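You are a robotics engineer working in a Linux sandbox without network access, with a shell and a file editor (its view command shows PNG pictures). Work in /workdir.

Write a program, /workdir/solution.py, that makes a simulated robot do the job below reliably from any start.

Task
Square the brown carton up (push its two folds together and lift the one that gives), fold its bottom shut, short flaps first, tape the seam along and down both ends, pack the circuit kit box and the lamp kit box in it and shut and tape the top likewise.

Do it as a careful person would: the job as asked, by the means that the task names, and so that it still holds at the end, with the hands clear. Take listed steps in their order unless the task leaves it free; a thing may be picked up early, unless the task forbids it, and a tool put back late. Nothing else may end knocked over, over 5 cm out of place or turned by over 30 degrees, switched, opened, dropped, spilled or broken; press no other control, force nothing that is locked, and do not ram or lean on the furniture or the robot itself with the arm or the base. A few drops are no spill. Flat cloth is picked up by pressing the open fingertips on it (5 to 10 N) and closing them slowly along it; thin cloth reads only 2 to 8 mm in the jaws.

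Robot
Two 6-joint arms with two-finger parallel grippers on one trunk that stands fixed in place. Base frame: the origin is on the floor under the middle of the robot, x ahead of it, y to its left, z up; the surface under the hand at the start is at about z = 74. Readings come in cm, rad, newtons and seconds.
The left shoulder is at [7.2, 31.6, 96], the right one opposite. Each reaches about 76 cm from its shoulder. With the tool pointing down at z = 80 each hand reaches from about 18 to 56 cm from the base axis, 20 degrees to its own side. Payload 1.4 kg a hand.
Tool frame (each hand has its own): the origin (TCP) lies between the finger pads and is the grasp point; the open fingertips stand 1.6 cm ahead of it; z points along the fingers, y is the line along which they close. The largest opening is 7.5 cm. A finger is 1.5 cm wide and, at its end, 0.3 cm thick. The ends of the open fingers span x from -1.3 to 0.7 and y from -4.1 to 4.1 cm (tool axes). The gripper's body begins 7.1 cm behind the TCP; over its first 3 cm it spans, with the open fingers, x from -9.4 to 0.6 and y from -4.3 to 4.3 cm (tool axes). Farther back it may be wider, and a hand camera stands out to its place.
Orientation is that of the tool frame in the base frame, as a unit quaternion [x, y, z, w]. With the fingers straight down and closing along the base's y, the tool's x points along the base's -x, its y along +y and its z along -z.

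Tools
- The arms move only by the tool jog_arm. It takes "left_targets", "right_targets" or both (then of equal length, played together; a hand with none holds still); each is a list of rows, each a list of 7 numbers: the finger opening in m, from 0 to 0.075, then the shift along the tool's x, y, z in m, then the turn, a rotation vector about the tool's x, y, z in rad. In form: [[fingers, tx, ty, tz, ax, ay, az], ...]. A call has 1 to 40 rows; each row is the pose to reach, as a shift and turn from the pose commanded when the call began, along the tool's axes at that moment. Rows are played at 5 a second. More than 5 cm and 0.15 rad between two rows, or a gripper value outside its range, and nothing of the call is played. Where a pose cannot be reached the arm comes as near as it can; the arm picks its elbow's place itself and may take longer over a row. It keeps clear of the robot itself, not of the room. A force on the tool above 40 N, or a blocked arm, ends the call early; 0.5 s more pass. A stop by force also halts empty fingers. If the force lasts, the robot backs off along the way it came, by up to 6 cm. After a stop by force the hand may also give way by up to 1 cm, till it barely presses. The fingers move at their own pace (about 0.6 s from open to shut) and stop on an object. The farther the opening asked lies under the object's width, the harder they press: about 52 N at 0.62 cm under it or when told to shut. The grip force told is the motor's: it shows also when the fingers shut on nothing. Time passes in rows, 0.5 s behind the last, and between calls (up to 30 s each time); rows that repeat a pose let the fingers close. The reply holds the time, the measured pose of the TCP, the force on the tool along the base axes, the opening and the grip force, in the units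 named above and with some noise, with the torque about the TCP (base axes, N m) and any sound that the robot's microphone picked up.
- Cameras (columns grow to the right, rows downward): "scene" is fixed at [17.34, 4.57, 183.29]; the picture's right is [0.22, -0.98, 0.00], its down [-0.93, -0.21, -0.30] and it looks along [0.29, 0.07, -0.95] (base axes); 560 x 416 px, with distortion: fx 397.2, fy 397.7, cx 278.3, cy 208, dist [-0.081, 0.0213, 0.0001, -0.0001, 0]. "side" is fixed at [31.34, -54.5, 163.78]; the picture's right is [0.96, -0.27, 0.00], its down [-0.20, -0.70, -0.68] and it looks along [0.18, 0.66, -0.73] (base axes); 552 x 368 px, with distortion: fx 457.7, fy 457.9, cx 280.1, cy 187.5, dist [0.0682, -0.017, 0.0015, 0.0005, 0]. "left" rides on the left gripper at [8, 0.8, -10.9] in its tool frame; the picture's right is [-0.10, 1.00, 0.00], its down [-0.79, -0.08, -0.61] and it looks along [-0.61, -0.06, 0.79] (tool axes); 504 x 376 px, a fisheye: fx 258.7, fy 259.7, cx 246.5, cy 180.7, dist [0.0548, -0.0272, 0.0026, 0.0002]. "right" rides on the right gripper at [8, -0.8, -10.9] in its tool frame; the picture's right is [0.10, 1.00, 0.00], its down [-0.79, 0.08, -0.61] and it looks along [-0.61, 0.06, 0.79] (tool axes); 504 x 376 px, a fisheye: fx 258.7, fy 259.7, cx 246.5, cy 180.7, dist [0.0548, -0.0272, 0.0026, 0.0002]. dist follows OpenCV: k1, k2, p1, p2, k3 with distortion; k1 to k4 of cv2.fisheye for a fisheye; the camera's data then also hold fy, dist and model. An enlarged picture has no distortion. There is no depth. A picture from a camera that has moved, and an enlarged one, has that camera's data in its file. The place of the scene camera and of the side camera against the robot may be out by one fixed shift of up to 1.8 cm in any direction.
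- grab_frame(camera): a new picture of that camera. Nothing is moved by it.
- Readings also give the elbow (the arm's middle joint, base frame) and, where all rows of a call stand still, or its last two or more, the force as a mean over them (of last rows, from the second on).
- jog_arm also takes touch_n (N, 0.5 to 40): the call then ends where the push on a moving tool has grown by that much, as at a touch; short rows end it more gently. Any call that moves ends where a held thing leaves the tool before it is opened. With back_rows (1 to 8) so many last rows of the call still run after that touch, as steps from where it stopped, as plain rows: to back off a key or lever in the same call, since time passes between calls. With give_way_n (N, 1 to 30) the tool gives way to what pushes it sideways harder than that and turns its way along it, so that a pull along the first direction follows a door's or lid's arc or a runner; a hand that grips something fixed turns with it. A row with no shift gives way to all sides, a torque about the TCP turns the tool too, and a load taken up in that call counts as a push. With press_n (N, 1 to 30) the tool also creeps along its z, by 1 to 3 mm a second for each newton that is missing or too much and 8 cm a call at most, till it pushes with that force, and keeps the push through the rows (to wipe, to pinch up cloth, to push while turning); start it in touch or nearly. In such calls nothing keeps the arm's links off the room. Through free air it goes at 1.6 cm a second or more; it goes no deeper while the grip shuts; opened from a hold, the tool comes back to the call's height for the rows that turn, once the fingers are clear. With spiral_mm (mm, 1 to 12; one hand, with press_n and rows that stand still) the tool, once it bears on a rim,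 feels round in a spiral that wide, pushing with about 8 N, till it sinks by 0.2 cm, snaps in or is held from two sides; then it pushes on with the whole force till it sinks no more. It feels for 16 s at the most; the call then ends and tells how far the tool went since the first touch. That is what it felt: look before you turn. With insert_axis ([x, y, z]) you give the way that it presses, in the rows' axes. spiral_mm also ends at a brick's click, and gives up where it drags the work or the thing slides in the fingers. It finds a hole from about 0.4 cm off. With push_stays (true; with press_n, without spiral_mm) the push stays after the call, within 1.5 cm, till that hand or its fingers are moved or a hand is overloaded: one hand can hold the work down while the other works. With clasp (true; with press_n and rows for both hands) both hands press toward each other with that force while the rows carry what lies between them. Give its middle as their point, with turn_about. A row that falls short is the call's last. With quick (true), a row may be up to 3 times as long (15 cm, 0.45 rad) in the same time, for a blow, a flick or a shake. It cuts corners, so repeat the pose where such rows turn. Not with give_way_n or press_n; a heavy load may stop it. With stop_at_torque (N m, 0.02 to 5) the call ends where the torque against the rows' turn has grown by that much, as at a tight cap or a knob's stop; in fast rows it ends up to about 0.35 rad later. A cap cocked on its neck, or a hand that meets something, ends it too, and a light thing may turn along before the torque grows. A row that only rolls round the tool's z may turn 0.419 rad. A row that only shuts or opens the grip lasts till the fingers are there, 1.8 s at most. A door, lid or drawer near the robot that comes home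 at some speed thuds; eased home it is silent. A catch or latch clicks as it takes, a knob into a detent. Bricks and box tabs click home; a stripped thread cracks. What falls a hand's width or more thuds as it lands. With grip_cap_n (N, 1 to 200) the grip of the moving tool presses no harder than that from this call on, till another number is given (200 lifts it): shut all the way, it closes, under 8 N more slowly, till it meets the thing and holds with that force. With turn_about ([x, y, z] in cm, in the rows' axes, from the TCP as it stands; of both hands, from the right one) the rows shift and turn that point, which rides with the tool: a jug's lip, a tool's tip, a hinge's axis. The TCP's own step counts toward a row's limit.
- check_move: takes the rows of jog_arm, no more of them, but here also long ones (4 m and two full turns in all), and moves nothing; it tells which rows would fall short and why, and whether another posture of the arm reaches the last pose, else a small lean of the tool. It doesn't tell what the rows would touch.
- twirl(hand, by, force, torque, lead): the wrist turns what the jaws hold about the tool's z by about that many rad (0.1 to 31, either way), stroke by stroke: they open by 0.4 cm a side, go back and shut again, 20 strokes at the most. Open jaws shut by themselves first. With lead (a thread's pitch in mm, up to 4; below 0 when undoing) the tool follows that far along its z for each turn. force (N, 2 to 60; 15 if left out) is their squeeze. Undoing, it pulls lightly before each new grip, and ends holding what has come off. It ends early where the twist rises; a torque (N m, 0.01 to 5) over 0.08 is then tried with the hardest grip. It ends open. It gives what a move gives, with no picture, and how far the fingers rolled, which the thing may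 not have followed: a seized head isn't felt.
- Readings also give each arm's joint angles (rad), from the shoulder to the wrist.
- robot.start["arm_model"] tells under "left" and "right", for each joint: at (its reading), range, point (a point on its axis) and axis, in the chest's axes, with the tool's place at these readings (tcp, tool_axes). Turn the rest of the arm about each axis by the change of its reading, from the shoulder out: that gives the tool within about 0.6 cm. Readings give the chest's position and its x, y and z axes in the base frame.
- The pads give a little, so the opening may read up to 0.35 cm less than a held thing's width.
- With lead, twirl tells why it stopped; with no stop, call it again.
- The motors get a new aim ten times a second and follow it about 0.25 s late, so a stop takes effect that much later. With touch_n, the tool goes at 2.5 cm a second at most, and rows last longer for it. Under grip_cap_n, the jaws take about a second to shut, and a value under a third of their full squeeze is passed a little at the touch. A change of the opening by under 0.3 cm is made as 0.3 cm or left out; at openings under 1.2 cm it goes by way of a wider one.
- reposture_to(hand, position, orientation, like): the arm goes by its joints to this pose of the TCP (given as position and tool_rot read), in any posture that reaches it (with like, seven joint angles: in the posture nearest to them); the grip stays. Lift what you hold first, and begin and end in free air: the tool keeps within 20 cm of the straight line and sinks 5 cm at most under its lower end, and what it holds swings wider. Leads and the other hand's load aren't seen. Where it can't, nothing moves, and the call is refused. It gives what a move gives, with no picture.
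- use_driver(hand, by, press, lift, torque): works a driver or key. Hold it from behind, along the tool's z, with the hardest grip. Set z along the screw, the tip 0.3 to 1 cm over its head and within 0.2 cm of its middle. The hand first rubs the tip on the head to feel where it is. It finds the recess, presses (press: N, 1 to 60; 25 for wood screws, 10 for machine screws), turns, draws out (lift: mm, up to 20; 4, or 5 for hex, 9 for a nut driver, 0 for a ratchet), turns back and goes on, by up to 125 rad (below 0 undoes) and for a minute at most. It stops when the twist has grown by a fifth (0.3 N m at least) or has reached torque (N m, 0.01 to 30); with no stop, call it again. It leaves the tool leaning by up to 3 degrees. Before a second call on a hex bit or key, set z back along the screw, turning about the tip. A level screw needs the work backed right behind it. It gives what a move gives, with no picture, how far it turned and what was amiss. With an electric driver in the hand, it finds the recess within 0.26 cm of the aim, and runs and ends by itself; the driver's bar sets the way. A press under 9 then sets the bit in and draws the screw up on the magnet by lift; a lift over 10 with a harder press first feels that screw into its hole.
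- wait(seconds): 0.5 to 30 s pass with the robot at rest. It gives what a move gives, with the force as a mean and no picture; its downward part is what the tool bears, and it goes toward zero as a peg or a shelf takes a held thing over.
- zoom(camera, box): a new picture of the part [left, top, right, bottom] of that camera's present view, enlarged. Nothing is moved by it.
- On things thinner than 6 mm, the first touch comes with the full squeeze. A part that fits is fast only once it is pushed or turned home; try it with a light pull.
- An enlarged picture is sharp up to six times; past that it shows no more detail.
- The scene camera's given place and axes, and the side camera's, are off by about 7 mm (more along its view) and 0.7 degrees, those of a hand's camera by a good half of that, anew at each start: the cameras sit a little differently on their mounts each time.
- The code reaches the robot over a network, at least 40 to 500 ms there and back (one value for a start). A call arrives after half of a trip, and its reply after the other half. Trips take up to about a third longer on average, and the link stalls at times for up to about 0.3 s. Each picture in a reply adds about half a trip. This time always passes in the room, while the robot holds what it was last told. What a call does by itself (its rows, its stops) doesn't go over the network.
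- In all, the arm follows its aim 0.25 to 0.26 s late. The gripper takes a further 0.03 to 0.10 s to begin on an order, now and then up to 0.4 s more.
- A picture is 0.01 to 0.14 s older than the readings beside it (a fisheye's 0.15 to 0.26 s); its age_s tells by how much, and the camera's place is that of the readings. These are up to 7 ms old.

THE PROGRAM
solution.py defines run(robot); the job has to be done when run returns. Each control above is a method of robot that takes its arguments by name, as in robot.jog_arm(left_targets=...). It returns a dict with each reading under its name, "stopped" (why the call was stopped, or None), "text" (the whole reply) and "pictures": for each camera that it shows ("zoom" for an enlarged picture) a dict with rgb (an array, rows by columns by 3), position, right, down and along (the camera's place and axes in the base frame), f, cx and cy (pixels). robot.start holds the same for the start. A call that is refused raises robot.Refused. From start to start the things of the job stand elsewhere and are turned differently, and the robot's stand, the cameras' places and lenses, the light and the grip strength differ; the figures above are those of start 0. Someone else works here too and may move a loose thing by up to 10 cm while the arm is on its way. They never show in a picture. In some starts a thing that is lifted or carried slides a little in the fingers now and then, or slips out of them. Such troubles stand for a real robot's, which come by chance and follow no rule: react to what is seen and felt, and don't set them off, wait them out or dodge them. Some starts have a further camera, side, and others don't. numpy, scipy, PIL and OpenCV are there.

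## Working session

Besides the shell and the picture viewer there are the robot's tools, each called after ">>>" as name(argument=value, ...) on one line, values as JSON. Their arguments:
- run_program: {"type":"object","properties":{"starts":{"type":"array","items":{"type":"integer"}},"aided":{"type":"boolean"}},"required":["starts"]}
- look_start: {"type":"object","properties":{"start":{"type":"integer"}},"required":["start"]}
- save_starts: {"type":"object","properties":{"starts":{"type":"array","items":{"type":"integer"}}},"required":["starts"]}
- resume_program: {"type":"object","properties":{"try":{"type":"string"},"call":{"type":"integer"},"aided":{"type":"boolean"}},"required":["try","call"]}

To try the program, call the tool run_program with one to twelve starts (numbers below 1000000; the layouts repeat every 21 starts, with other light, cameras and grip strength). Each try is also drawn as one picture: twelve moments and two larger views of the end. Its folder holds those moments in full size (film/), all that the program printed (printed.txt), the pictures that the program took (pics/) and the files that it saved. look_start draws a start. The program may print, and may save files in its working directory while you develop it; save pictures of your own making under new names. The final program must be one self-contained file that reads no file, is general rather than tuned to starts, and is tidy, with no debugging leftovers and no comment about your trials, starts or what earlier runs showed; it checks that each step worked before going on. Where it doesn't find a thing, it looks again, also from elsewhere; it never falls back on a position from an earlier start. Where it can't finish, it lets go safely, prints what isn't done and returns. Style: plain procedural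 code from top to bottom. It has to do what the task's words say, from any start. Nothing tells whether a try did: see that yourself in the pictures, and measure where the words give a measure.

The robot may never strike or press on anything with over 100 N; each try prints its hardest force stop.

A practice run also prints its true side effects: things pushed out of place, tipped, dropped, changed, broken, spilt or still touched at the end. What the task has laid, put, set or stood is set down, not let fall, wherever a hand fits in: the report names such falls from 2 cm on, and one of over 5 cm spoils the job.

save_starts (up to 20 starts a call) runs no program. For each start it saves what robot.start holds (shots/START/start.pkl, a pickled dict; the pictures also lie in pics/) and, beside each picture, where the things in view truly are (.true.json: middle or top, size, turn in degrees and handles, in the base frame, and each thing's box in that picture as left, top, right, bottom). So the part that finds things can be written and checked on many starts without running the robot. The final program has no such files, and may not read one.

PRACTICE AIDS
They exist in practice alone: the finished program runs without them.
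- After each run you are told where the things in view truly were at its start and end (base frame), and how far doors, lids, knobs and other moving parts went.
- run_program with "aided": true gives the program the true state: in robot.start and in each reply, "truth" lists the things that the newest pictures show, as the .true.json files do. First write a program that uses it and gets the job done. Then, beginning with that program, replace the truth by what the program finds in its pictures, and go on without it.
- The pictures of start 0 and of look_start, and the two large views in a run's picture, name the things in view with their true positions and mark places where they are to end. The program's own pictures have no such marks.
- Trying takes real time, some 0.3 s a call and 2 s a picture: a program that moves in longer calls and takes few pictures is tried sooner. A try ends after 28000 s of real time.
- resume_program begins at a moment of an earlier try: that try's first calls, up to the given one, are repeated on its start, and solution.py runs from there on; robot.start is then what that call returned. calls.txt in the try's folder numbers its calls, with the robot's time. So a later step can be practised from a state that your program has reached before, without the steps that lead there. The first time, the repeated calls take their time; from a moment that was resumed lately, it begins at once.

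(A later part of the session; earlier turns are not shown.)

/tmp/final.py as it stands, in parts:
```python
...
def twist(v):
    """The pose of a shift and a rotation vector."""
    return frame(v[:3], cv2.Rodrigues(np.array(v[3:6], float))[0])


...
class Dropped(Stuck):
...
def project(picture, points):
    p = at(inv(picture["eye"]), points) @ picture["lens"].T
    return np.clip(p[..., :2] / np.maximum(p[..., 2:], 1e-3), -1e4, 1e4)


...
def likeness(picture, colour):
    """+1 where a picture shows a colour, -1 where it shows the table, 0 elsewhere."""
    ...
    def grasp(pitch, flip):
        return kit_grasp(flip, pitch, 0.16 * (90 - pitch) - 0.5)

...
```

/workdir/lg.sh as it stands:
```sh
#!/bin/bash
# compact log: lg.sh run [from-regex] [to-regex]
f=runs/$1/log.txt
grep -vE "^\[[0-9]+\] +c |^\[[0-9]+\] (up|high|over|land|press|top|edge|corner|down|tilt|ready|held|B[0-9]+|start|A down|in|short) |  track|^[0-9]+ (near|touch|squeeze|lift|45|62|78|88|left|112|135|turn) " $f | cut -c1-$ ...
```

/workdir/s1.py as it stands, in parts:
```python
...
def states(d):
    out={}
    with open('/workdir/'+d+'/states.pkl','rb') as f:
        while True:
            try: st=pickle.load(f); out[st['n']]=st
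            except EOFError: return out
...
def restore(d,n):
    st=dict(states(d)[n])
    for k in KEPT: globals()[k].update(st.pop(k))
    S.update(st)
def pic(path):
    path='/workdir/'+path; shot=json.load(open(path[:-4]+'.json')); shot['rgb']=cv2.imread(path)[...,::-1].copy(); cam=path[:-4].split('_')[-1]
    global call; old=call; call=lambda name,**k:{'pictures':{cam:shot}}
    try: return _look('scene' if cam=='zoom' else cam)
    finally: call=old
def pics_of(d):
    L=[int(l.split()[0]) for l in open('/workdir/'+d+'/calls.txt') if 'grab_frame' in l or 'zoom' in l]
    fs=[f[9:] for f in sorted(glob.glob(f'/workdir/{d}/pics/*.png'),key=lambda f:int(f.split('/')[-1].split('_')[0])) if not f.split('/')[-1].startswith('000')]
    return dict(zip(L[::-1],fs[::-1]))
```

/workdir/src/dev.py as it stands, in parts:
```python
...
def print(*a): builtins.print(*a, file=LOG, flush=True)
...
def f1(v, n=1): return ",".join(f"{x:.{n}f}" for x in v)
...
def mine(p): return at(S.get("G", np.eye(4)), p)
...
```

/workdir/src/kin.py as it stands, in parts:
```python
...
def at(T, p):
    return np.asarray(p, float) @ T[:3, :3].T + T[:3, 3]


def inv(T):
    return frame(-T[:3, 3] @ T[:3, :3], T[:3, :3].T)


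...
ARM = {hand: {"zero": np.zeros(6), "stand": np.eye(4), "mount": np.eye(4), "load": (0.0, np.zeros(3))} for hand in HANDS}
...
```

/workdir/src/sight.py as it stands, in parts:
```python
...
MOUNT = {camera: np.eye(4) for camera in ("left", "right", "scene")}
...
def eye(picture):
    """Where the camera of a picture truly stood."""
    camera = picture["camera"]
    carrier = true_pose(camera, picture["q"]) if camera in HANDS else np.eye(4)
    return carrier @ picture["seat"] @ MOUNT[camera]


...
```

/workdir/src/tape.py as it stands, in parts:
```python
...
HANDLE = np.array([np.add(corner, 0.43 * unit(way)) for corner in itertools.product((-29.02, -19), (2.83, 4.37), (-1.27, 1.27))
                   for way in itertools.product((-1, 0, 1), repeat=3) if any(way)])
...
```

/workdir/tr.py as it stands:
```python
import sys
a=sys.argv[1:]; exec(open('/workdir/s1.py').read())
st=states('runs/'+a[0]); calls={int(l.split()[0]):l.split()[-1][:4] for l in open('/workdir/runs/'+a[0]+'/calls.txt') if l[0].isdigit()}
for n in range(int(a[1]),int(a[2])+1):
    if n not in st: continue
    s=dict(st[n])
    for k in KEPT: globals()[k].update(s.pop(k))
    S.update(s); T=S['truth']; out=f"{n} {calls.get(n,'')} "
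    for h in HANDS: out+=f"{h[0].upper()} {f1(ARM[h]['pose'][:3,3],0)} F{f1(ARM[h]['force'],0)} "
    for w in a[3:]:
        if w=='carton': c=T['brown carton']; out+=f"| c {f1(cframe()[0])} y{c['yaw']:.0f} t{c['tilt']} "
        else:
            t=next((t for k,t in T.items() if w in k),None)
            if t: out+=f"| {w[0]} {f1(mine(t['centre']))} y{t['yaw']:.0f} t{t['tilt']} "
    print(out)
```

View /workdir/v/a.jpg

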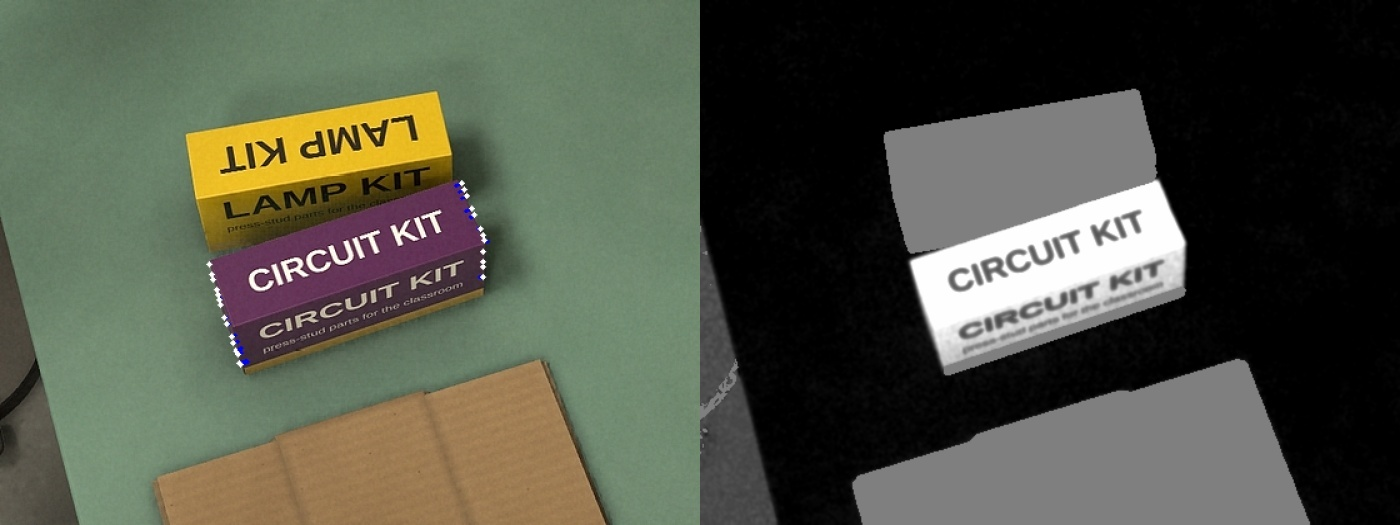

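```bash
cd /workdir && grep -n "locate(" src/*.py; W=170 ./lg.sh 110_start67 | tail -60
```

```text
src/dev.py:64:def locate(p, s, *g): return np.array(g[0], float) if DRY else _locate(p, s, *g)
src/kits.py:17:    seen = [locate([picture], SHAPES[name], PLACE[name]) for picture in pictures]
src/sight.py:213:def locate(pictures, shape, *guesses):
src/sight.py:354:            place = locate([look_at(name)], shape, last)
src/sight.py:364:            place = locate(pictures + [look_at(name, guesses[0])], shape, *guesses)
src/sight.py:417:            gun = locate(pictures, SHAPES["tape gun"], search(pictures, SHAPES["tape gun"], range(-180, 180, 6))[0])
src/tape.py:155:    place = locate([look_at("carton")], SHAPES["carton"], PLACE["carton"])
[324] swung R 40.0,-23.3,85.8 e0.0,0.0,-0.0/0 F1,-1,4 g0.3 
flaps 45.9,-18.4,-185.7,28.8,0.8 0.11,0.09,0.62,3.20,5.39 0.93
[330] A half L 44.2,-8.4,82.9 e0.3,0.1,-0.1/1 F-4,5,2 g7.1 R 42.0,-24.7,88.7 e0.2,0.1,0.1/2 F-0,-4,6 g5.9 
flaps 45.6,-18.6,-182.9,51.3,51.0 0.10,0.08,0.71,3.08,4.26 0.86
==== [346] tape the top
gun pitch 75 margin 6.3
  locate ['orange', 'red'] 0.08,0.14,0.37 0.51
  confirm tape gun -0.01,-0.02,-0.04 -0.06,-0.13,0.44
[354] gripped R 47.4,-43.1,76.9 e-0.0,-0.0,0.0/0 F-7,2,3 g2.2 
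  handle 0.1,0.1,-0.8,0.0,0.0,0.0 0.02
[356] ** tape gun slid in hand 1.5,0.0,2.9 tilt 6
  handle 0.0,0.0,0.0,0.0,-23.0,0.9 0.15
  handle 0.0,0.0,0.0,0.0,-24.3,1.1 0.15
  handle 0.0,0.0,0.0,0.0,-23.0,0.9 0.18
[369]  L 41.0,-17.7,84.3 e-0.2,0.4,-2.0/1 F1,-2,22 g4.8 
  handle 0.0,0.0,0.0,0.0,-24.4,1.9 0.17
  handle 0.0,0.0,0.0,0.0,-26.2,1.1 0.17
  handle 0.0,0.0,0.0,0.0,-23.9,1.6 0.17
  handle 0.0,0.0,0.0,0.0,-25.7,1.3 0.17
  handle 0.0,0.0,0.0,0.0,-26.0,1.2 0.17
  handle 0.0,0.0,0.0,0.0,-24.6,1.3 0.17
  handle 0.0,0.0,0.0,0.0,-32.2,1.4 0.15
[402]  L 48.1,-15.4,84.3 e-0.8,0.6,-1.5/3 F-4,8,24 g0.0 
  handle 0.0,0.0,0.0,0.0,-33.8,1.1 0.15
  handle 0.0,0.0,0.0,0.0,-33.3,0.8 0.15
  handle 0.0,0.0,0.0,0.0,-31.7,-1.4 0.17
[427] ** tape gun slid in hand -1.5,-0.1,-2.5 tilt 33
[427] STOP stopped in row 29 (right hand): the force on the tool passed its limit at 40 N (the readings are from after the stop); the commanded pose is now the m
resync right 0.0,0.0,0.0
[431] STOP stopped in row 9 (right hand): the force on the tool passed its limit at 44 N (the readings are from after the stop); the commanded pose is now the me
resync right 0.0,0.0,0.0
resync right -0.0,-0.0,0.1
[434] STOP stopped in row 13 (right hand): the force on the tool passed its limit at 46 N (the readings are from after the stop); the commanded pose is now the m
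resync right 0.0,0.0,0.0
[436] STOP stopped in row 9 (right hand): the force on the tool passed its limit at 50 N (the readings are from after the stop); the commanded pose is now the me
resync right 0.0,0.0,0.0
resync right 0.0,-0.1,0.1
[439] STOP stopped in row 13 (right hand): the force on the tool passed its limit at 47 N (the readings are from after the stop); the commanded pose is now the m
resync right 0.0,0.0,0.0
[441] STOP stopped in row 9 (right hand): the force on the tool passed its limit at 47 N (the readings are from after the stop); the commanded pose is now the me
resync right 0.0,0.0,0.0
resync right 0.0,-0.0,0.1
[446] ** tape gun moved -9.2,1.3,-4.8 tilt 90
flaps 45.6,-18.7,-183.0,90.0,90.0 3.00,3.00,10.00,10.00,10.00 0.0
  locate ['card'] 5.00,5.00,15.00 0.0
[451] find carton took 3 calls 45.6,-18.7,-183.0 -> 62.4,-27.9,-258.9
flaps 62.4,-27.8,-259.0,52.0,45.0 0.09,0.12,0.70,3.40,3.43 0.91
  tape r -0.01,-0.01,-0.00,-0.01,-0.17,-0.09,-0.24,-0.00,-0.01,-0.01,-0.01 b -0.01,0.00,-0.00,-0.01,-0.19,-0.19,-0.21,-0.03,-0.02,-0.02,-0.02
[454] strayed tape gun 52
  locate ['orange', 'red'] 4.98,4.16,8.22 0.03
  locate ['orange', 'red'] 0.11,0.32,0.91 0.3
  locate ['orange', 'red'] 0.13,0.32,1.09 0.34
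  locate ['orange', 'red'] 0.12,0.26,0.79 0.25
tape at 42.5,-7.2,-168.0,72.0 margin 5.5
line up 62.4,-27.8,-259.0 margin -47 -206
  locate ['orange', 'red'] 0.81,2.36,10.82 0.04
  locate ['orange', 'red'] 0.14,0.36,1.03 0.29
  locate ['orange', 'red'] 0.12,0.32,0.93 0.27
  locate ['orange', 'red'] 0.11,0.25,0.78 0.25
Stopped: the tape gun is not to be seen. Not done: tape the top.
```

```bash
cd /workdir && cat src/tape.py
```

```text
# ---------------------------------------------------------------- taping

GUN = "tape gun"
GUN_PLANE = frame(2.9 * UP)
GUN_WEIGHT = 4.4
HANDLE = np.array([np.add(corner, 0.43 * unit(way)) for corner in itertools.product((-29.02, -19), (2.83, 4.37), (-1.27, 1.27))
                   for way in itertools.product((-1, 0, 1), repeat=3) if any(way)])


def gun_grasp(pitch):
    return frame([-19, 3.6, 0], tool(0, pitch))


def pitch_cost(pitch):
    """At a low pitch the hand's camera comes too near the handle to see it."""
    return abs(pitch - 56) / 25 + max(0, 47 - pitch) * 0.7


def gun_at(W, s, h, lean):
    """The gun with its roller at a place by the seam and its handle leaning toward the robot."""
    return W @ frame([s, 0, h], rot("y", lean) @ [[0, -1, 0], [0, 0, 1], [-1, 0, 0]])


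def rolling(W, s, h, lean, along=0.0, up=0.0):
    return gun_at(W, s, h, lean) @ STATE["grasp"], None, W[:3, :3] @ [along, 0, up], inv(STATE["grasp"])[:3, 3]


def roller(W):
    return at(inv(W) @ ARM["right"]["pose"], inv(STATE["grasp"])[:3, 3])


def on_tape(W, h, press=0.0):
    """The left fingertips beside the far half of the seam."""
    return W @ tip([-4, -2, h], tool(121, 42, -90)), 0, -press * UP


def taking_ease(W, grasp):
    """How easily the right hand takes the gun up from beside the carton, and puts it back, with a grasp."""
    poses = [placed(*place, z) @ grasp for place in (PLACE[GUN], STATE.get("home", PLACE[GUN])) for z in (2.9, 6, 10)]
    carton = (W @ frame(-8 * UP), np.array([11.2, 7.7, 10]))
    return min(min(margin("right", T) + 2, 5 * clear("right", T, 5, [carton]) + 2, 6 * from_beam("right", T) - 2) for T in poses)


def gun_ease(W, pitch, least=-np.inf):
    """How easily the right hand, holding the gun at that pitch, takes it up and follows the seam."""
    grasp, worst = gun_grasp(pitch), 12.0
    for s, h, lean, push in ((-13.4, -4.2, 17, 0), (13.2, 1.2, 50, 4), (13, -2.5, 50, 2), (12.5, -5, 48, 0), (-12.5, -4.2, 17, 11)):
        T = gun_at(W, s, h, lean) @ grasp
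        worst = min(worst, margin("right", T))
        if worst > least:
            sent = chain("right", reading_for("right", T)[0] + lead("right", T, push * W[:3, 0], inv(grasp)[:3, 3]))[2]
            worst = min(worst, margin("right", sent) + 3, 5 * clear("right", sent, 2.2, [(BEAM[0], BEAM[1] + 1.3)]))
        if worst <= least:
            return worst
    return min(worst, taking_ease(W, grasp))


def taping_place():
    """Where the carton is best shut and taped: the seam has to lie at the right reach and slant for the right arm."""
    others = obstacles("carton")

    def score(option, least):
        W = deck(option[:3])
        worst = min(3 * room(rim(W @ frame([-2, 0, 0]), 9.2, 5)), standing_room(option[:3], others) + 2)
        if worst > least:
            worst = min(worst, gun_ease(W, option[3], least))
        if worst > least:
            worst = min(worst, 2 + ease("left", [on_wall(W, 0)[0], poke(W, -25)[0], poke(W, 88)[0], across(W, 7, 7)[0], across(W, 0, 5)[0], on_tape(W, 4)[0]], 3, others, least - 2))
        if worst > least:
            worst = min(worst, ease("right", [in_corner(W, 6, 0, 54, 0, 0.3)[0], astride(W, 0)[0], astride(W, 90)[0]], 3, others, least))
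        return worst

    options = []
    for reach, bearing, slant, pitch in itertools.product(range(38, 47), range(4, 54, 4), range(-32, -7, 4), range(36, 73, 6)):
        x, y, _ = BASE["right"] + rot("z", bearing)[:, 0] * reach
        options.append((abs(bearing - 30) / 16 + abs(reach - 41) / 4 + abs(slant + 20) / 16 + pitch_cost(pitch), (x, y, bearing + slant - 180, pitch)))
    option, worst = choose(options, score)
    print("tape at", f1(option), "margin", round(worst, 1)) #D
    return np.array(option[:3]), worst


def gun_pitch():
    """The best pitch at which to hold the gun, and its ease."""
    return choose([(pitch_cost(pitch), pitch) for pitch in range(33, 76, 3)], lambda pitch, least: gun_ease(deck(), pitch, least))


def hold_shut():
    """Bring the left fingertips down on both long flaps and press them flat."""
    W = deck()
    travel(left=across(W, 8, 7.5)[:2])
    move(left=across(W, 6, 7.5), hold=1, learn=["left"])
    move(left=[across(W, 3.8, 7.5), across(W, 2.2, 5.6, 8), across(W, 0.2, 4.8, 14)], step=0.8, hold=2)
    settle("left", rounds=1)
    show("held", "l") #D
    set_carton(STATE["top"], 90, 90, 90)
    track()


def fit_handle(points, axes):
    """The shift and turn about the grasp point, along some of their six axes, that lay the handle's points on the red
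    that the right hand's camera sees; none if nothing does."""
    if DRY: return np.zeros(6) #D
    picture, grasp = look("right"), STATE["grasp"]
    picture["eye"] = grasp @ picture["seat"] @ MOUNT["right"]
    red = likeness(picture, "red")[30:350:2, 300:900:2] > 0
    steps = np.diag([0.2, 0.2, 0.2, 0.02, 0.02, 0.02])[axes]

    def misfit(v):
        seen = project(picture, at(twist(v @ steps), points - grasp[:3, 3]) + grasp[:3, 3])
        mask = cv2.fillConvexPoly(np.zeros(red.shape, np.uint8), cv2.convexHull((8 * (seen - [300, 30])).astype(np.int32)), 1, shift=4)
        return np.sum(mask != red) / max(red.sum(), 500) + 0.0004 * v[1:] @ v[1:]

    first = min(np.outer(np.arange(-12, 20), np.eye(len(axes))[0]), key=misfit)
    best = minimize(misfit, first, method="Nelder-Mead", options={"initial_simplex": first + np.eye(len(axes) + 1, len(axes)), "xatol": 0.05})
    print("  handle", f1(best.x @ steps * [1, 1, 1, 57.3, 57.3, 57.3]), round(best.fun, 2)) #D
    return best.x @ steps * (best.fun < 0.1)


def follow_gun():
    """Allow for the gun's having turned between the pads; tell by how many degrees it has just turned."""
    turn, pivot = fit_handle(STATE["handle"], [4, 5])[4], STATE["grasp"][:3, 3]
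    STATE["grasp"] = frame(pivot, spin("y", -turn)) @ frame(-pivot) @ STATE["grasp"]
    ARM["right"]["held"]["grasp"] = GUN_PLANE @ STATE["grasp"]
    return np.degrees(abs(turn))


def take_gun():
    """Take the gun up and bring it beside the carton's far end; if it turns in the fingers on the way, take it anew."""
    for _ in range(6):
        find(GUN)
        pitch, worst = gun_pitch()
        print("gun pitch", pitch, "margin", round(worst, 1)) #D
        expect(worst > -8, "the tape gun lies out of reach")
        STATE["grasp"] = gun_grasp(pitch)
        if take("right", GUN, GUN_PLANE @ STATE["grasp"], 5, 2.2, 200):
            STATE.setdefault("home", PLACE[GUN])
            STATE["handle"] = HANDLE + fit_handle(HANDLE, [2, 0, 1])[:3]
            ARM["right"]["load"] = (GUN_WEIGHT, at(inv(STATE["grasp"]), [-11.5, 4.5, 0]))
            move(right=raised("right", ARM["right"]["aim"], 12), step=1.5, hold=1, fresh=True)
            move(right=swing("right", ARM["right"]["aim"], aside("right", rolling(deck(), -14.5, 3, 30)[0], -18)), hold=1)
            if follow_gun() < 5:
                return
            put_back("right", STATE["home"])
    raise Stuck("the tape gun could not be taken up")


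def roll_to(*way, learn=("right",)):
    return move(right=rolling(deck(), *way), step=0.5, turn=0.05, hold=1, learn=learn)


def track():
    """Follow the carton, which may slide a little under the hands, and the gun, which may slide in the fingers."""
    place = locate([look_at("carton")], SHAPES["carton"], PLACE["carton"])
    print("  track", None if place is None else f1(place - PLACE["carton"])) #D
    if place is not None:
        PLACE["carton"] = place
    if (ARM["right"].get("held") or {}).get("name") == GUN:
        follow_gun()


def reach_past(*way):
    """Draw the roller on, against the pull of the tape, until it has come as far along the seam as it should."""
    for _ in range(4):
        roll_to(*way)
        track()
        if roller(deck())[0] > way[0] - 0.5:
            break


def stick(s, h, lean, up):
    """Press the roller on a wall, harder and harder, until the tape is heard to take; gives the push that did it."""
    heard = len(STATE["heard"])
    for push in -np.sign(s) * np.array([4, 7, 9, 11, 13]):
        roll_to(s, h, lean, push, up)
        glook(f"press {push}") #D
        if "rip" in STATE["heard"][heard:]:
            break
    return np.sign(push) * np.clip(abs(push) + 2, 10, 13)


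def land():
    """Take the roller over the far edge and set it on the flaps, so far in that it cannot catch on that edge."""
    for s in (-9.7, -9.1, -8.5):
        reach_past(s, 2.6, 27)
        glook("over") #D
        roll_to(s + 0.3, 1.2, 28, 0, -10, learn=())
        glook("land") #D
        if roller(deck())[0] > -10.3:
            roll_to(-8, 1.2, 28, 0, -10)
            glook("press", "side") #D
            if roller(deck())[0] > -9.9:
                return
        roll_to(-12, 3, 27, learn=())
    raise Stuck("the roller did not come over the edge")


def tape():
    """Lay one strip up the far wall, along the seam and down the near wall, and cut it; tell whether the tape was heard
    to run on the far wall, which no camera sees."""
    W = deck()
    R = W[:3, :3]
    move(right=swing("right", ARM["right"]["aim"], rolling(W, -14.5, 3, 30)[0], 3) + [rolling(W, -14.5, -2, 22)], hold=1)
    follow_gun()
    move(left=(ARM["left"]["aim"], None, -33 * UP), right=rolling(W, -13.6, -4, 17), step=0.5, hold=1, learn=["right"])
    settle("right", rounds=2, within=0.3)
    glook("ready"); show("", "l") #D
    heard = len(STATE["heard"])
    push = stick(-12.4, -4, 17, 0)
    for h, lean in ((-2.8, 18), (-1.6, 20), (-0.4, 23)):
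        roll_to(-12.4, h, lean, push, 2, learn=())
        glook("up") #D
    track()
    roll_to(-12.4, 3, 25, learn=())
    glook("high") #D
    on_far_wall = STATE["heard"][heard:].count("rip") >= 2
    land()
    move(left=[shifted("left", R @ [0.5, -2, 3.5]), shifted("left", R @ [-1, -13, 8])], fresh=True)
    move(left=swing("left", ARM["left"]["aim"], frame(R @ [3, -16, 8]) @ on_tape(deck(), 0)[0], 3))
    for s, lean in ((-3, 36), (2, 42), (7, 45)):
        track()
        roll_to(s, 1.2, lean, 0, -10)
        glook("top") #D
    track()
    move(left=[on_tape(deck(), 4), on_tape(deck(), 1)], hold=1)
    move(left=on_tape(deck(), 0, 24), step=0.6, hold=1, learn=["left"])
    track()
    glook("held"); show("", "l") #D
    roll_to(10.3, 1.2, 47, 0, -8)
    glook("edge") #D
    for end in (12.4, 13.4, 14.4):
        reach_past(end + 0.8, 1.2, 49)
        glook("corner") #D
        roll_to(end + 0.6, -1, 50)
        if roller(deck())[2] < 0.3:
            break
        print("!! on the corner") #D
    roll_to(end + 0.5, -2.5, 50)
    glook("corner") #D
    push = stick(end, -2.5, 50.5, -1)
    for h, lean in ((-3.8, 50), (-5, 49)):
        roll_to(end, h, lean, push, -2)
        glook("down") #D
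    heard = len(STATE["heard"])
    for lean in (45, 40, 35, 30):
        roll_to(end, -5, lean, -8)
        glook("tilt") #D
        if "snap" in STATE["heard"][heard:]:
            break
    follow_gun()
    W = deck()
    above = rolling(W, 12, 5, 46)[0]
    move(right=[rolling(W, end + 1.6, -4, 42), rolling(W, end + 1.1, 2, 46), above], step=1, fresh=True)
    move(right=swing("right", above, aside("right", above, -25), 3))
    move(left=[shifted("left", 4 * UP), shifted("left", R @ [0, -14, 8])], fresh=True)
    return on_far_wall or DRY


def tape_seen(picture, line):
    """For each point of a line in the seam's plane, whether it is more orange there than the card to either side."""
    if DRY: return [1] #D

    def colours(offsets):
        points = at(deck(), [[(s, y, h) for y in offsets] for s, h in line])
        return cv2.remap(chroma(picture), project(picture, points).astype(np.float32), None, cv2.INTER_LINEAR)

    card = np.median(colours(np.r_[-6:-4.4:0.25, 4.5:6.1:0.25]), axis=1)
    more = np.array([np.mean(colours(side * np.linspace(0.4, 1, 7)), axis=1) - card for side in (-1, 1)])
    print("  tape r", f1(more[..., 0].min(0), 2), "b", f1((-more[..., 1]).min(0), 2)) #D
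    return ((more[..., 0] > 0.045) | (more[..., 1] < -0.18)).all(0)


def well_taped():
    """Look at the seam, and with the left hand at the near wall; tell whether the tape runs all along and down them."""
    park(*HANDS)
    see_flaps(90, (90, 90), (46, 46))
    if np.mean(tape_seen(look_at("carton"), [(s, 0) for s in np.linspace(-10, 10, 11)])) < 0.8:
        return False
    set_carton(STATE["top"], 90, 90, 90)
    for view in (frame([16, -7, 3], tool(140, 40, -60)), frame([18, -4, 5], tool(150, 48, -50))):
        travel(left=(raised("left", deck() @ view, 1), 0))
        seen = np.mean(tape_seen(look("left"), [(11.2, h) for h in (-1, -1.6, -2.2, -2.8, -3.4)])) > 0.7
        if seen:
            break
    park("left")
    return seen
```

```bash
cd /workdir && cat hfit.py; cat src/kits.py | head -90; grep -h "  handle" runs/1{07,09,10}_start*/log.txt | awk '{print $NF}' | sort -n | uniq -c
```

```text
import sys
a=sys.argv[1:]; exec(open('/workdir/s1.py').read())
d='runs/'+a[0]; P=pics_of(d); st=states(d); ims=[]
for n in sorted(P):
    if int(a[1])<=n<=int(a[2]) and P[n].endswith('right.png'):
        restore(d,n)
        if not ARM['right'].get('held'): continue
        p=pic(P[n]); g=S['grasp']; p['eye']=g@p['seat']@MOUNT['right']
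        im=np.clip(p['rgb'][...,::-1]*1.5,0,255).astype(np.uint8).copy()
        cv2.polylines(im,[cv2.convexHull(project(p,S.get('handle',HANDLE)).astype(np.int32))],True,(255,255,255),1)
        red=(likeness(p,'red')>0).astype(np.uint8); cs,_=cv2.findContours(red,cv2.RETR_LIST,cv2.CHAIN_APPROX_NONE); cv2.drawContours(im,cs,-1,(0,255,0),1)
        im=im[30:350,300:900].copy(); cv2.putText(im,str(n),(5,25),0,0.8,(0,255,255),2); ims.append(im)
        t=S['truth']['red tape gun']; H=inv(ARM['right']['pose'])
        print(n,'true centre',f1(at(H,mine(t['centre']))),'handle',f1(at(H,mine(t['handles'][0]))),'believed centre',f1(at(inv(g),[-14.15,5.2,0])))
ims=ims[::int(a[3]) if len(a)>3 else 1][:9]; ims+=[ims[0]*0]*(-len(ims)%3)
cv2.imwrite('/workdir/v/a.jpg',np.vstack([np.hstack(ims[i:i+3]) for i in range(0,len(ims),3)]))


# ---------------------------------------------------------------- kit boxes

KITS = ("circuit kit box", "lamp kit box")


def expect(condition, trouble):
    if not condition:
        raise Stuck(trouble)


def confirm(name, hand):
    """Look at a thing from a hand that hovers over it; tell whether it is still where it was. If the hand hides too much
    of it, it is enough that the bare table shows nowhere in its place."""
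    pictures = (look_at(name), look(hand))
    seen = [locate([picture], SHAPES[name], PLACE[name]) for picture in pictures]
    print("  confirm", name, *(None if place is None else f1(place - PLACE[name], 2) for place in seen)) #D
    seen = [place for place in seen if place is not None]
    if seen:
        before, PLACE[name] = PLACE[name], seen[-1]
        return (np.abs(seen - before) < [2, 2, 10]).all()
    cores = [0.6 * dots(faces) + 0.4 * faces.mean((0, 1)) for _, faces in moved(SHAPES[name], PLACE[name])]
    print("  bare", [round(float(np.mean(sample(picture, "card", core[None]) < -0.5)), 2) for picture in pictures for core in cores]) #D
    return all(np.mean(sample(picture, "card", core[None]) < -0.5) < 0.1 for picture in pictures for core in cores)


def take(hand, name, grasp, opening, width, squeeze):
    """Close a hand on a thing that lies on the table; tell whether it is held."""
    STATE.update(busy=name, width=width) #D
    travel(**{hand: (raised(hand, placed(*PLACE[name]) @ grasp, 7), opening)})
    if not confirm(name, hand):
        return False
    T = placed(*PLACE[name]) @ grasp
    move(**{hand: raised(hand, T, 5.5)}, step=1, hold=1, learn=[hand])
    stopped = move(**{hand: T}, step=0.8, hold=1, touch_n=22)
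    if not stopped:
        settle(hand, rounds=1, within=0.3)
        move(**{hand: (T, 0)}, hold=6, grip_cap_n=squeeze)
        show("gripped", [hand]) #D
        if abs(ARM[hand]["gap"] - width) < 0.6:
            ARM[hand]["held"] = {"name": name, "grasp": grasp, "opening": opening}
            return True
        move(**{hand: (T, opening)}, hold=3)
    move(**{hand: raised(hand, T, 7)}, step=1.5, fresh=True, grip_cap_n=200)
    return False


def let_go(hand, opening, rise=7):
    T = ARM[hand]["aim"]
    ARM[hand].update(load=(0.0, np.zeros(3)), held=None)
    move(**{hand: T})
    move(**{hand: (T, opening)}, hold=3)
    move(**{hand: raised(hand, T, rise)}, step=1.5, fresh=True, grip_cap_n=200)
    STATE.update(busy=None, width=0) #D


def put_back(hand, place=None):
    """Set down what a hand holds at a place, or else where it was taken from."""
    held = ARM[hand]["held"]
    place = PLACE[held["name"]] if place is None else place
    P = placed(*place) @ held["grasp"]
    for _ in range(3):
        move(**{hand: swing(hand, ARM[hand]["aim"], raised(hand, P, 14)) + [frame(2.5 * UP) @ P]}, hold=1, fresh=True)
        settle(hand, rounds=2)
        move(**{hand: frame(-0.2 * UP) @ P}, step=0.5, hold=1)
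        if apart(ARM[hand]["pose"], P)[0] < 2:
            break
        resync(hand)
    let_go(hand, held["opening"], 12)
    PLACE[held["name"]] = place


def after_drop(hand):
    """Take a hand that has lost its load up and away, without closing it on anything."""
    print("DROPPED", S["n"], f1(ARM[hand]["pose"][:3, 3])) #D
    move(**{hand: (raised(hand, ARM[hand]["aim"], 8), 6)}, step=1.5, fresh=True, grip_cap_n=200)
    STATE.update(busy=None, width=0) #D
    park(hand)


def kit_grasp(flip, pitch, along):
    return frame([0, 0, 0], rot("z", flip)) @ frame([along, 0, 3.9 + max(0, 38 - pitch) / 8], tool(0, pitch))


def askew(grasp, skew):
    """A grasp turned about the upright; the closing jaws turn the box into line with them."""
    return frame(grasp[:3, 3], rot("z", skew) @ grasp[:3, :3])


      3 0.0
    144 0.01
    230 0.02
    184 0.03
     97 0.04
     52 0.05
     22 0.06
      5 0.07
      7 0.08
      3 0.09
      1 0.1
      1 0.13
      2 0.14
      7 0.15
      7 0.17
      1 0.18
      1 0.19
      1 0.21
      1 0.22
      1 0.26
      1 0.27
      1 0.29
      1 0.35
      3 0.38
      1 0.39
      1 0.41
      2 0.44
      1 0.45
      1 0.47
      1 0.49
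      1 0.5
      2 0.51
      1 0.53
      1 0.54
      1 0.55
      1 0.59
      1 0.62
      1 0.64
      1 0.68
      2 0.7
      3 0.71
      1 0.74
      2 0.75
      1 0.84
      1 0.93
      1 0.94
      2 0.95
      1 0.96
      1 0.97
```

```bash
cd /workdir && python3 hfit.py 110_start67 350 372; python3 tr.py 110_start67 353 360 gun
```

```text
355 true centre -4.6,1.9,1.3 handle 4.4,0.2,-1.1 believed centre -4.7,1.6,1.3
358 true centre -3.3,1.5,4.3 handle 5.4,-0.1,1.1 believed centre -4.7,1.6,1.3
364 true centre -3.4,1.5,4.3 handle 5.4,-0.0,1.0 believed centre -4.7,1.6,1.3
366 true centre -3.3,1.7,4.0 handle 5.5,-0.0,0.8 believed centre -4.7,1.6,1.3
353 jog_ L 44,-8,95 F0,-1,-3 R 47,-43,77 F0,0,2 | g 51.5,-40.0,76.9 y14 t0 
354 jog_ L 44,-8,95 F0,-2,-2 R 47,-43,77 F-7,2,3 | g 51.5,-40.0,76.9 y14 t0 
355 grab L 44,-8,95 F0,-2,-2 R 47,-43,77 F-7,2,3 | g 51.5,-40.0,76.9 y14 t0 
356 jog_ L 44,-8,95 F0,-1,-2 R 48,-43,88 F1,0,-8 | g 51.0,-40.3,85.2 y15 t6 
357 jog_ L 44,-8,95 F1,-1,-1 R 55,-34,105 F-7,7,-5 | g 59.3,-32.6,102.3 y-16 t91 
358 grab L 44,-8,95 F1,-1,-1 R 55,-34,105 F-7,7,-5 | g 59.3,-32.6,102.3 y-16 t91 
359 jog_ L 41,-18,94 F-2,8,-2 R 55,-34,105 F-5,6,-4 | g 59.3,-32.6,102.3 y-16 t91 
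360 jog_ L 41,-18,92 F-0,-0,3 R 55,-34,105 F-4,5,-5 | g 59.3,-32.6,102.3 y-16 t91 
```

View /workdir/v/a.jpg

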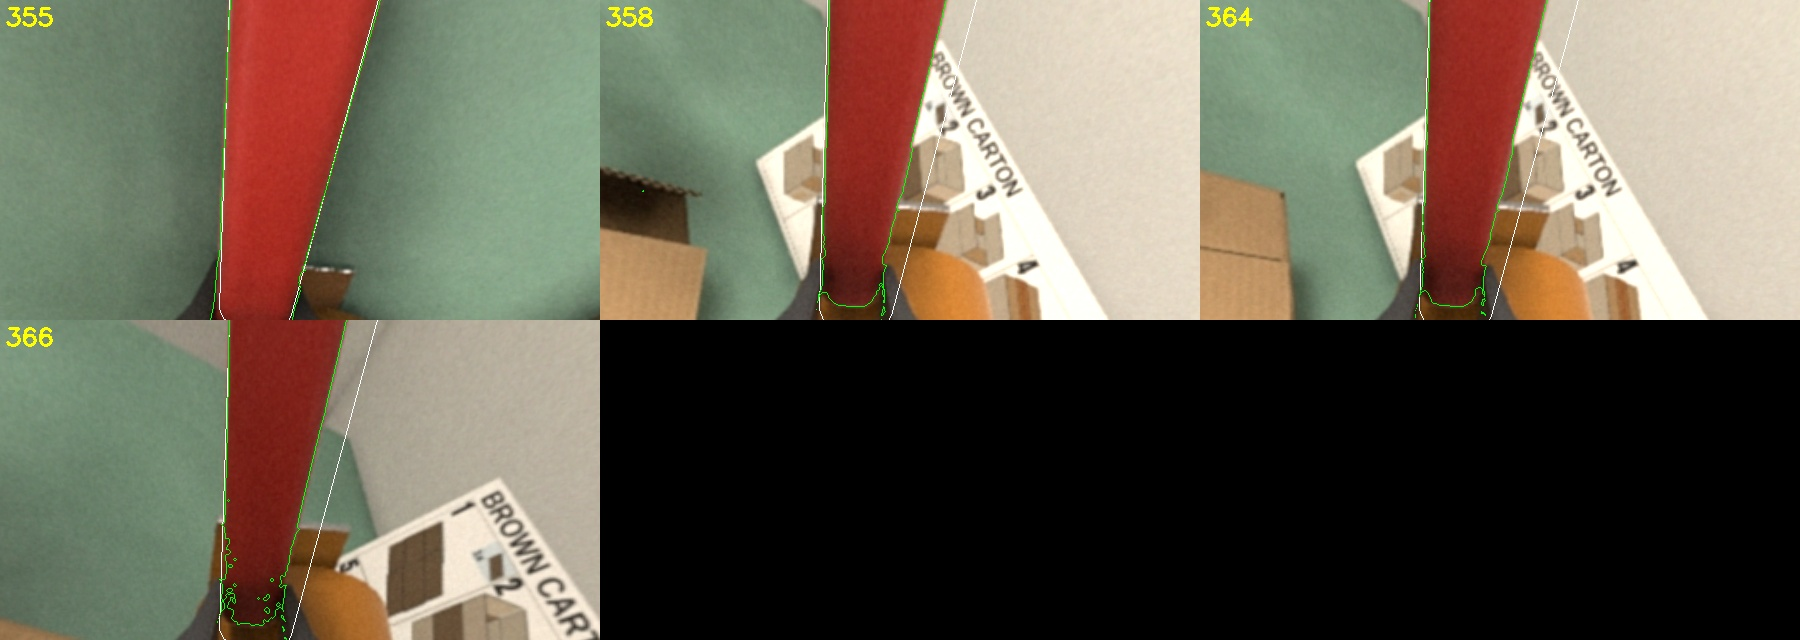

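```bash
cd /workdir && cat > hall.py <<'E'
import sys
exec(open('/workdir/s1.py').read())
import io, contextlib
def fitv(red,picture,points,grasp,axes):
    steps = np.diag([0.2, 0.2, 0.2, 0.02, 0.02, 0.02])[axes]
    def misfit(v):
        seen = project(picture, at(twist(v @ steps), points - grasp[:3, 3]) + grasp[:3, 3])
        mask = cv2.fillConvexPoly(np.zeros(red.shape, np.uint8), cv2.convexHull((8 * (seen - [300, 30])).astype(np.int32)), 1, shift=4)
        return np.sum(mask != red) / max(red.sum(), 500) + 0.0004 * v[1:] @ v[1:]
    first = min(np.outer(np.arange(-12, 20), np.eye(len(axes))[0]), key=misfit)
    best = minimize(misfit, first, method="Nelder-Mead", options={"initial_simplex": first + np.eye(len(axes) + 1, len(axes)), "xatol": 0.05})
    return best.x@steps, best.fun, misfit(np.zeros(len(axes)))
out=[]
for dd in sorted(glob.glob('/workdir/runs/1*_start*')+glob.glob('/workdir/runs/09[3-9]_start*')):
    d=dd[9:]
    if not os.path.exists(dd+'/states.pkl'): continue
    try: P=pics_of(d); st=states(d)
    except Exception as e: continue
    base=None; lastn=-9; last=None
    for n in sorted(P):
        if not P[n].endswith('right.png') or n not in st: continue
        restore(d,n) if False else None
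        s=dict(st[n])
        for k in KEPT: globals()[k].update(s.pop(k))
        S.update(s)
        h=ARM['right'].get('held')
        if not h or h['name']!='tape gun' or 'red tape gun' not in S.get('truth',{}): base=None; continue
        t=S['truth']['red tape gun']; H=inv(ARM['right']['pose']); c,hd=at(H,mine(t['centre'])),at(H,mine(t['handles'][0]))
        if base is None:
            p=pic(P[n]); g=S['grasp'].copy(); p['eye']=g@p['seat']@MOUNT['right']; red=likeness(p,'red')[30:350:2,300:900:2]>0
            v,f,_=fitv(red,p,HANDLE,g,[2,0,1]); base=(g,c,hd,HANDLE+v[:3]); last=(c,hd); continue
        g,c0,h0,pts=base
        if np.linalg.norm(c-last[0])<0.8 and np.linalg.norm(hd-last[1])<0.8: continue
        last=(c,hd)
        p=pic(P[n]); p['eye']=g@p['seat']@MOUNT['right']; red=likeness(p,'red')[30:350:2,300:900:2]>0
        R=g[:3,:3]; dc,dh=R@(c-c0),R@(hd-h0); L=(R@(c0-h0))[0]
        ang=-np.degrees((dc[2]-dh[2])/L); atp=dh+(dc-dh)*(-19-at(g,h0)[0])/L
        pitch=np.degrees(np.arcsin(-R[2,2]))
        res=[fitv(red,p,pts,g,a) for a in ([4,5],[2,0,1],[2,4,5,1])]
        out.append((d,n,g,pts,red,{k:p[k] for k in ('eye','lens')},atp,ang))
        print(d[5:],n,f'p{pitch:.0f} true shift {f1(atp)} ang {ang:.0f} | zero {res[0][2]:.2f} | piv {np.degrees(res[0][0][4]):.0f} {res[0][1]:.2f} | sl {f1(res[1][0][:3])} {res[1][1]:.2f} | gen {res[2][0][2]:.1f} {np.degrees(res[2][0][4]):.0f} {res[2][1]:.2f}',flush=True)
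pickle.dump(out,open('/workdir/hall.pkl','wb'))
E
timeout 550 python3 hall.py 2>&1 | tail -70
```

```text
098_start32 553 p39 true shift -0.3,0.2,0.2 ang 0 | zero 0.29 | piv -1 0.05 | sl -0.3,0.2,-0.0 0.02 | gen -0.5 2 0.05
098_start35 187 p66 true shift -0.4,0.3,0.7 ang -0 | zero 0.22 | piv -1 0.04 | sl -0.0,-0.2,-0.3 0.01 | gen -0.2 -1 0.01
098_start35 420 p48 true shift -0.3,0.2,0.6 ang -1 | zero 0.35 | piv -1 0.02 | sl -0.0,-0.4,-0.2 0.01 | gen -0.5 1 0.01
098_start37 174 p63 true shift -0.6,-0.3,0.5 ang 1 | zero 0.07 | piv 1 0.02 | sl -0.0,0.1,0.1 0.01 | gen -0.1 1 0.01
098_start37 428 p45 true shift -1.7,-0.9,-0.1 ang 4 | zero 0.40 | piv -8 0.33 | sl -1.1,0.1,0.0 0.04 | gen -1.0 -1 0.31
098_start37 432 p45 true shift -0.5,-0.1,0.3 ang 1 | zero 0.18 | piv -1 0.06 | sl -0.2,0.2,0.0 0.01 | gen -0.2 1 0.05
098_start37 455 p45 true shift -0.4,0.3,1.0 ang 0 | zero 0.22 | piv -1 0.04 | sl -0.2,0.2,0.0 0.01 | gen -0.2 0 0.04
098_start37 463 p45 true shift -0.1,-0.2,0.9 ang 1 | zero 0.54 | piv -1 0.04 | sl -0.1,0.6,-0.0 0.02 | gen -0.5 2 0.05
103_start42 393 p63 true shift -0.7,-0.4,0.3 ang 3 | zero 0.14 | piv 1 0.13 | sl 0.0,0.1,0.1 0.14 | gen -0.2 2 0.03
103_start42 397 p63 true shift -0.1,-0.1,0.5 ang 1 | zero 0.30 | piv -0 0.05 | sl -0.3,-0.3,-0.1 0.02 | gen -0.3 2 0.01
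103_start42 645 p36 true shift -0.4,0.2,0.7 ang 1 | zero 0.20 | piv -1 0.04 | sl -0.1,-0.2,-0.1 0.03 | gen -0.0 -0 0.04
103_start46 455 p51 true shift -0.5,-0.8,-0.0 ang 1 | zero 0.23 | piv -0 0.09 | sl -0.3,-0.3,-0.1 0.04 | gen -0.3 2 0.08
103_start46 465 p51 true shift -0.3,-0.3,0.1 ang 0 | zero 0.23 | piv -1 0.05 | sl -0.1,-0.3,-0.1 0.03 | gen -0.2 1 0.04
103_start47 447 p39 true shift -0.3,0.4,0.6 ang -1 | zero 0.15 | piv -1 0.04 | sl -0.1,0.1,-0.1 0.02 | gen -0.2 0 0.03
103_start47 454 p39 true shift -0.1,-0.3,0.3 ang 0 | zero 0.47 | piv -1 0.09 | sl 0.1,0.7,-0.2 0.05 | gen -0.2 0 0.08
103_start49 193 p57 true shift -0.9,-0.4,-0.1 ang 2 | zero 0.20 | piv -0 0.13 | sl -0.5,-0.2,-0.0 0.09 | gen 0.3 -2 0.08
103_start49 197 p57 true shift 0.0,-0.1,0.0 ang 0 | zero 0.23 | piv -1 0.04 | sl 0.1,-0.2,-0.1 0.01 | gen -0.2 0 0.01
103_start49 409 p48 true shift -1.0,0.0,-0.1 ang 3 | zero 0.30 | piv -2 0.23 | sl -1.0,-0.3,-0.1 0.03 | gen -0.4 1 0.22
103_start49 413 p48 true shift -0.0,0.0,-0.0 ang 0 | zero 0.15 | piv -1 0.03 | sl -0.1,-0.2,-0.1 0.00 | gen -0.2 1 0.02
103_start50 203 p54 true shift 0.1,-0.7,-0.0 ang -0 | zero 0.18 | piv -1 0.02 | sl 0.0,-0.2,-0.1 0.01 | gen -0.3 1 0.01
106_start50 187 p63 true shift -0.6,-0.5,-0.1 ang 2 | zero 0.36 | piv -0 0.09 | sl -0.5,-0.4,-0.1 0.03 | gen -0.7 4 0.02
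106_start50 203 p63 true shift 0.1,-0.3,0.1 ang 1 | zero 0.17 | piv -1 0.03 | sl -0.4,-0.2,-0.2 0.02 | gen -0.3 1 0.01
106_start50 222 p63 true shift 0.2,-0.7,-0.1 ang 1 | zero 0.21 | piv -0 0.02 | sl 0.0,0.3,0.1 0.07 | gen -0.6 5 0.03
107_start52 257 p57 true shift -0.4,-0.5,0.1 ang 1 | zero 0.13 | piv -0 0.11 | sl -0.3,0.1,0.0 0.10 | gen -0.6 4 0.07
107_start52 261 p57 true shift 0.2,0.0,0.4 ang -0 | zero 0.09 | piv -1 0.02 | sl -0.4,-0.1,-0.1 0.02 | gen -0.1 0 0.02
107_start53 257 p57 true shift -1.4,0.4,-0.6 ang -2 | zero 0.20 | piv -5 0.02 | sl 0.2,0.0,-0.7 0.02 | gen -0.4 -2 0.01
107_start55 155 p60 true shift 0.1,-0.5,-0.4 ang 3 | zero 0.11 | piv 4 0.03 | sl -0.1,0.1,0.5 0.04 | gen 0.4 1 0.03
107_start56 178 p69 true shift -0.9,0.1,0.4 ang 1 | zero 0.36 | piv -1 0.09 | sl 0.0,-0.4,-0.2 0.02 | gen -0.4 1 0.01
107_start56 434 p69 true shift -1.4,0.0,0.3 ang 2 | zero 0.18 | piv -1 0.04 | sl -0.0,0.2,-0.1 0.09 | gen -0.4 2 0.02
107_start56 438 p69 true shift -0.4,0.0,0.1 ang 1 | zero 0.12 | piv -2 0.02 | sl 0.2,-0.2,-0.2 0.03 | gen -0.3 0 0.02
107_start58 169 p69 true shift 0.3,-0.4,1.0 ang 0 | zero 0.10 | piv -0 0.01 | sl 0.3,0.1,0.0 0.02 | gen -0.1 1 0.02
107_start58 438 p54 true shift 0.4,-0.4,0.8 ang 0 | zero 0.09 | piv -0 0.03 | sl -0.1,0.1,-0.0 0.01 | gen -0.1 0 0.03
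107_start59 180 p57 true shift -0.3,0.2,0.7 ang 1 | zero 0.05 | piv -0 0.03 | sl -0.0,0.0,0.0 0.02 | gen 0.1 -1 0.02
107_start60 261 p60 true shift -0.8,0.1,-0.7 ang -0 | zero 0.13 | piv -0 0.02 | sl 0.0,0.2,0.0 0.02 | gen -0.1 1 0.01
107_start60 294 p60 true shift -0.1,0.1,-0.3 ang 0 | zero 0.09 | piv -1 0.03 | sl 0.3,0.2,-0.1 0.02 | gen -0.2 0 0.02
107_start60 462 p42 true shift -0.2,0.4,-0.7 ang 2 | zero 0.37 | piv 15 0.02 | sl -0.0,0.0,2.4 0.01 | gen 2.3 -0 0.01
107_start60 510 p42 true shift 0.1,0.2,0.1 ang 1 | zero 0.38 | piv 16 0.07 | sl -0.0,-0.0,1.6 0.07 | gen 1.5 0 0.06
107_start60 551 p39 true shift -0.8,0.2,-0.5 ang -0 | zero 0.50 | piv -0 0.45 | sl 0.2,0.2,-0.3 0.45 | gen 0.1 -0 0.44
107_start60 645 p39 true shift -0.9,0.2,-0.5 ang 0 | zero 0.25 | piv -1 0.20 | sl -0.0,0.2,0.1 0.20 | gen 0.1 -0 0.20
107_start60 737 p36 true shift -0.9,0.2,-0.4 ang 2 | zero 0.58 | piv 3 0.13 | sl -0.1,0.2,0.5 0.14 | gen 0.5 -0 0.14
109_start57 158 p60 true shift -0.3,-0.5,-0.5 ang -0 | zero 0.13 | piv -1 0.04 | sl 0.1,-0.1,-0.2 0.02 | gen -0.3 1 0.02
109_start58 190 p60 true shift 0.1,-0.2,0.8 ang -0 | zero 0.17 | piv -0 0.02 | sl 0.1,0.2,-0.0 0.01 | gen -0.1 1 0.01
109_start58 447 p48 true shift 0.0,-0.3,0.7 ang 0 | zero 0.14 | piv 0 0.05 | sl -0.2,0.1,0.0 0.01 | gen 0.3 -2 0.05
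109_start58 501 p48 true shift 0.2,-0.9,0.9 ang 1 | zero 0.39 | piv 1 0.07 | sl -0.1,0.4,0.2 0.05 | gen 0.4 -1 0.06
109_start60 163 p63 true shift -0.9,0.2,-0.8 ang 0 | zero 0.13 | piv -0 0.03 | sl -0.0,0.2,0.1 0.02 | gen -0.1 1 0.01
109_start60 372 p54 true shift -0.9,0.2,-0.8 ang 0 | zero 0.11 | piv -1 0.01 | sl -0.0,0.2,-0.0 0.02 | gen -0.1 0 0.01
109_start60 404 p54 true shift -0.3,0.2,-0.3 ang -0 | zero 0.13 | piv -1 0.10 | sl 0.6,0.1,-0.2 0.04 | gen -0.1 -1 0.09
109_start61 456 p48 true shift -0.8,-0.8,-0.0 ang 2 | zero 0.30 | piv -0 0.14 | sl -0.5,-0.5,-0.1 0.03 | gen -0.1 1 0.13
109_start61 460 p48 true shift -0.3,-0.4,0.0 ang 1 | zero 0.33 | piv -0 0.02 | sl -0.1,-0.5,0.0 0.01 | gen -0.1 1 0.02
109_start62 175 p60 true shift -0.7,-0.1,-0.4 ang 1 | zero 0.12 | piv 0 0.07 | sl -0.6,0.1,0.1 0.07 | gen -0.3 1 0.05
109_start62 202 p60 true shift 0.1,-0.2,-0.2 ang -0 | zero 0.02 | piv -0 0.01 | sl -0.1,-0.0,-0.1 0.01 | gen -0.0 0 0.01
109_start64 175 p60 true shift -0.7,0.1,0.5 ang 0 | zero 0.08 | piv 0 0.06 | sl -0.1,0.1,-0.0 0.07 | gen -0.3 2 0.04
109_start64 389 p75 true shift -0.4,0.3,0.5 ang 1 | zero 0.12 | piv -0 0.05 | sl 0.1,0.1,-0.0 0.03 | gen 0.0 -1 0.03
110_start67 358 p75 true shift -0.4,-0.3,-2.8 ang 6 | zero 0.37 | piv -23 0.15 | sl 1.5,-0.1,-2.4 0.06 | gen -2.2 -0 0.10
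110_start67 402 p75 true shift -0.4,-0.2,-2.5 ang -0 | zero 0.47 | piv -32 0.15 | sl 1.2,-0.2,-3.4 0.11 | gen -2.2 -5 0.15
110_start69 180 p75 true shift 0.2,-0.0,-0.7 ang -1 | zero 0.09 | piv -3 0.02 | sl 0.2,0.2,-0.3 0.02 | gen -0.2 -0 0.01
110_start69 190 p75 true shift -0.9,0.0,-0.4 ang 3 | zero 0.30 | piv 1 0.07 | sl -0.2,0.4,-0.2 0.17 | gen 0.5 -0 0.06
110_start69 194 p75 true shift 0.1,0.1,-0.5 ang -1 | zero 0.03 | piv -2 0.02 | sl 0.1,0.0,-0.2 0.01 | gen -0.2 -0 0.01
110_start70 165 p57 true shift -0.3,-0.4,-0.1 ang -0 | zero 0.12 | piv -1 0.09 | sl -0.0,-0.1,-0.1 0.08 | gen -0.5 3 0.02
110_start70 169 p57 true shift 0.3,-0.0,-0.1 ang -1 | zero 0.07 | piv -2 0.02 | sl -0.2,-0.1,-0.2 0.01 | gen -0.2 -0 0.01
110_start71 288 p57 true shift -0.4,-1.0,-0.3 ang 1 | zero 0.15 | piv -0 0.15 | sl 0.0,-0.0,-0.1 0.14 | gen -0.6 3 0.04
110_start71 292 p57 true shift 0.2,-0.4,-0.1 ang -1 | zero 0.16 | piv -1 0.03 | sl 0.1,-0.1,-0.2 0.02 | gen -0.3 1 0.02
110_start71 399 p72 true shift 0.2,-0.7,-0.3 ang -1 | zero 0.15 | piv -3 0.05 | sl 0.0,-0.1,-0.4 0.02 | gen -0.4 1 0.01
110_start71 470 p60 true shift -0.4,-1.0,-0.4 ang 2 | zero 0.17 | piv 0 0.15 | sl 0.0,0.1,0.0 0.16 | gen -1.1 7 0.07
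110_start71 474 p60 true shift 0.1,-0.3,-0.2 ang -0 | zero 0.09 | piv -1 0.02 | sl 0.1,-0.1,-0.2 0.02 | gen -0.2 0 0.02
110_start71 697 p54 true shift 0.1,-0.8,-0.2 ang 0 | zero 0.28 | piv -1 0.04 | sl -0.0,-0.3,-0.2 0.01 | gen -0.3 1 0.01
110_start74 218 p57 true shift -0.4,-0.4,0.2 ang 1 | zero 0.15 | piv 0 0.15 | sl -0.5,-0.0,0.0 0.13 | gen -0.2 1 0.07
110_start74 222 p57 true shift 0.1,0.3,0.4 ang -1 | zero 0.18 | piv -1 0.03 | sl 0.1,-0.2,-0.1 0.02 | gen -0.3 1 0.02
110_start76 146 p57 true shift -0.3,-0.4,-0.7 ang -1 | zero 0.10 | piv -1 0.03 | sl -0.1,-0.1,-0.1 0.01 | gen -0.3 1 0.02
110_start76 348 p57 true shift -0.3,-0.4,-0.7 ang -1 | zero 0.09 | piv -1 0.03 | sl -0.1,-0.1,-0.2 0.02 | gen -0.3 1 0.02
```

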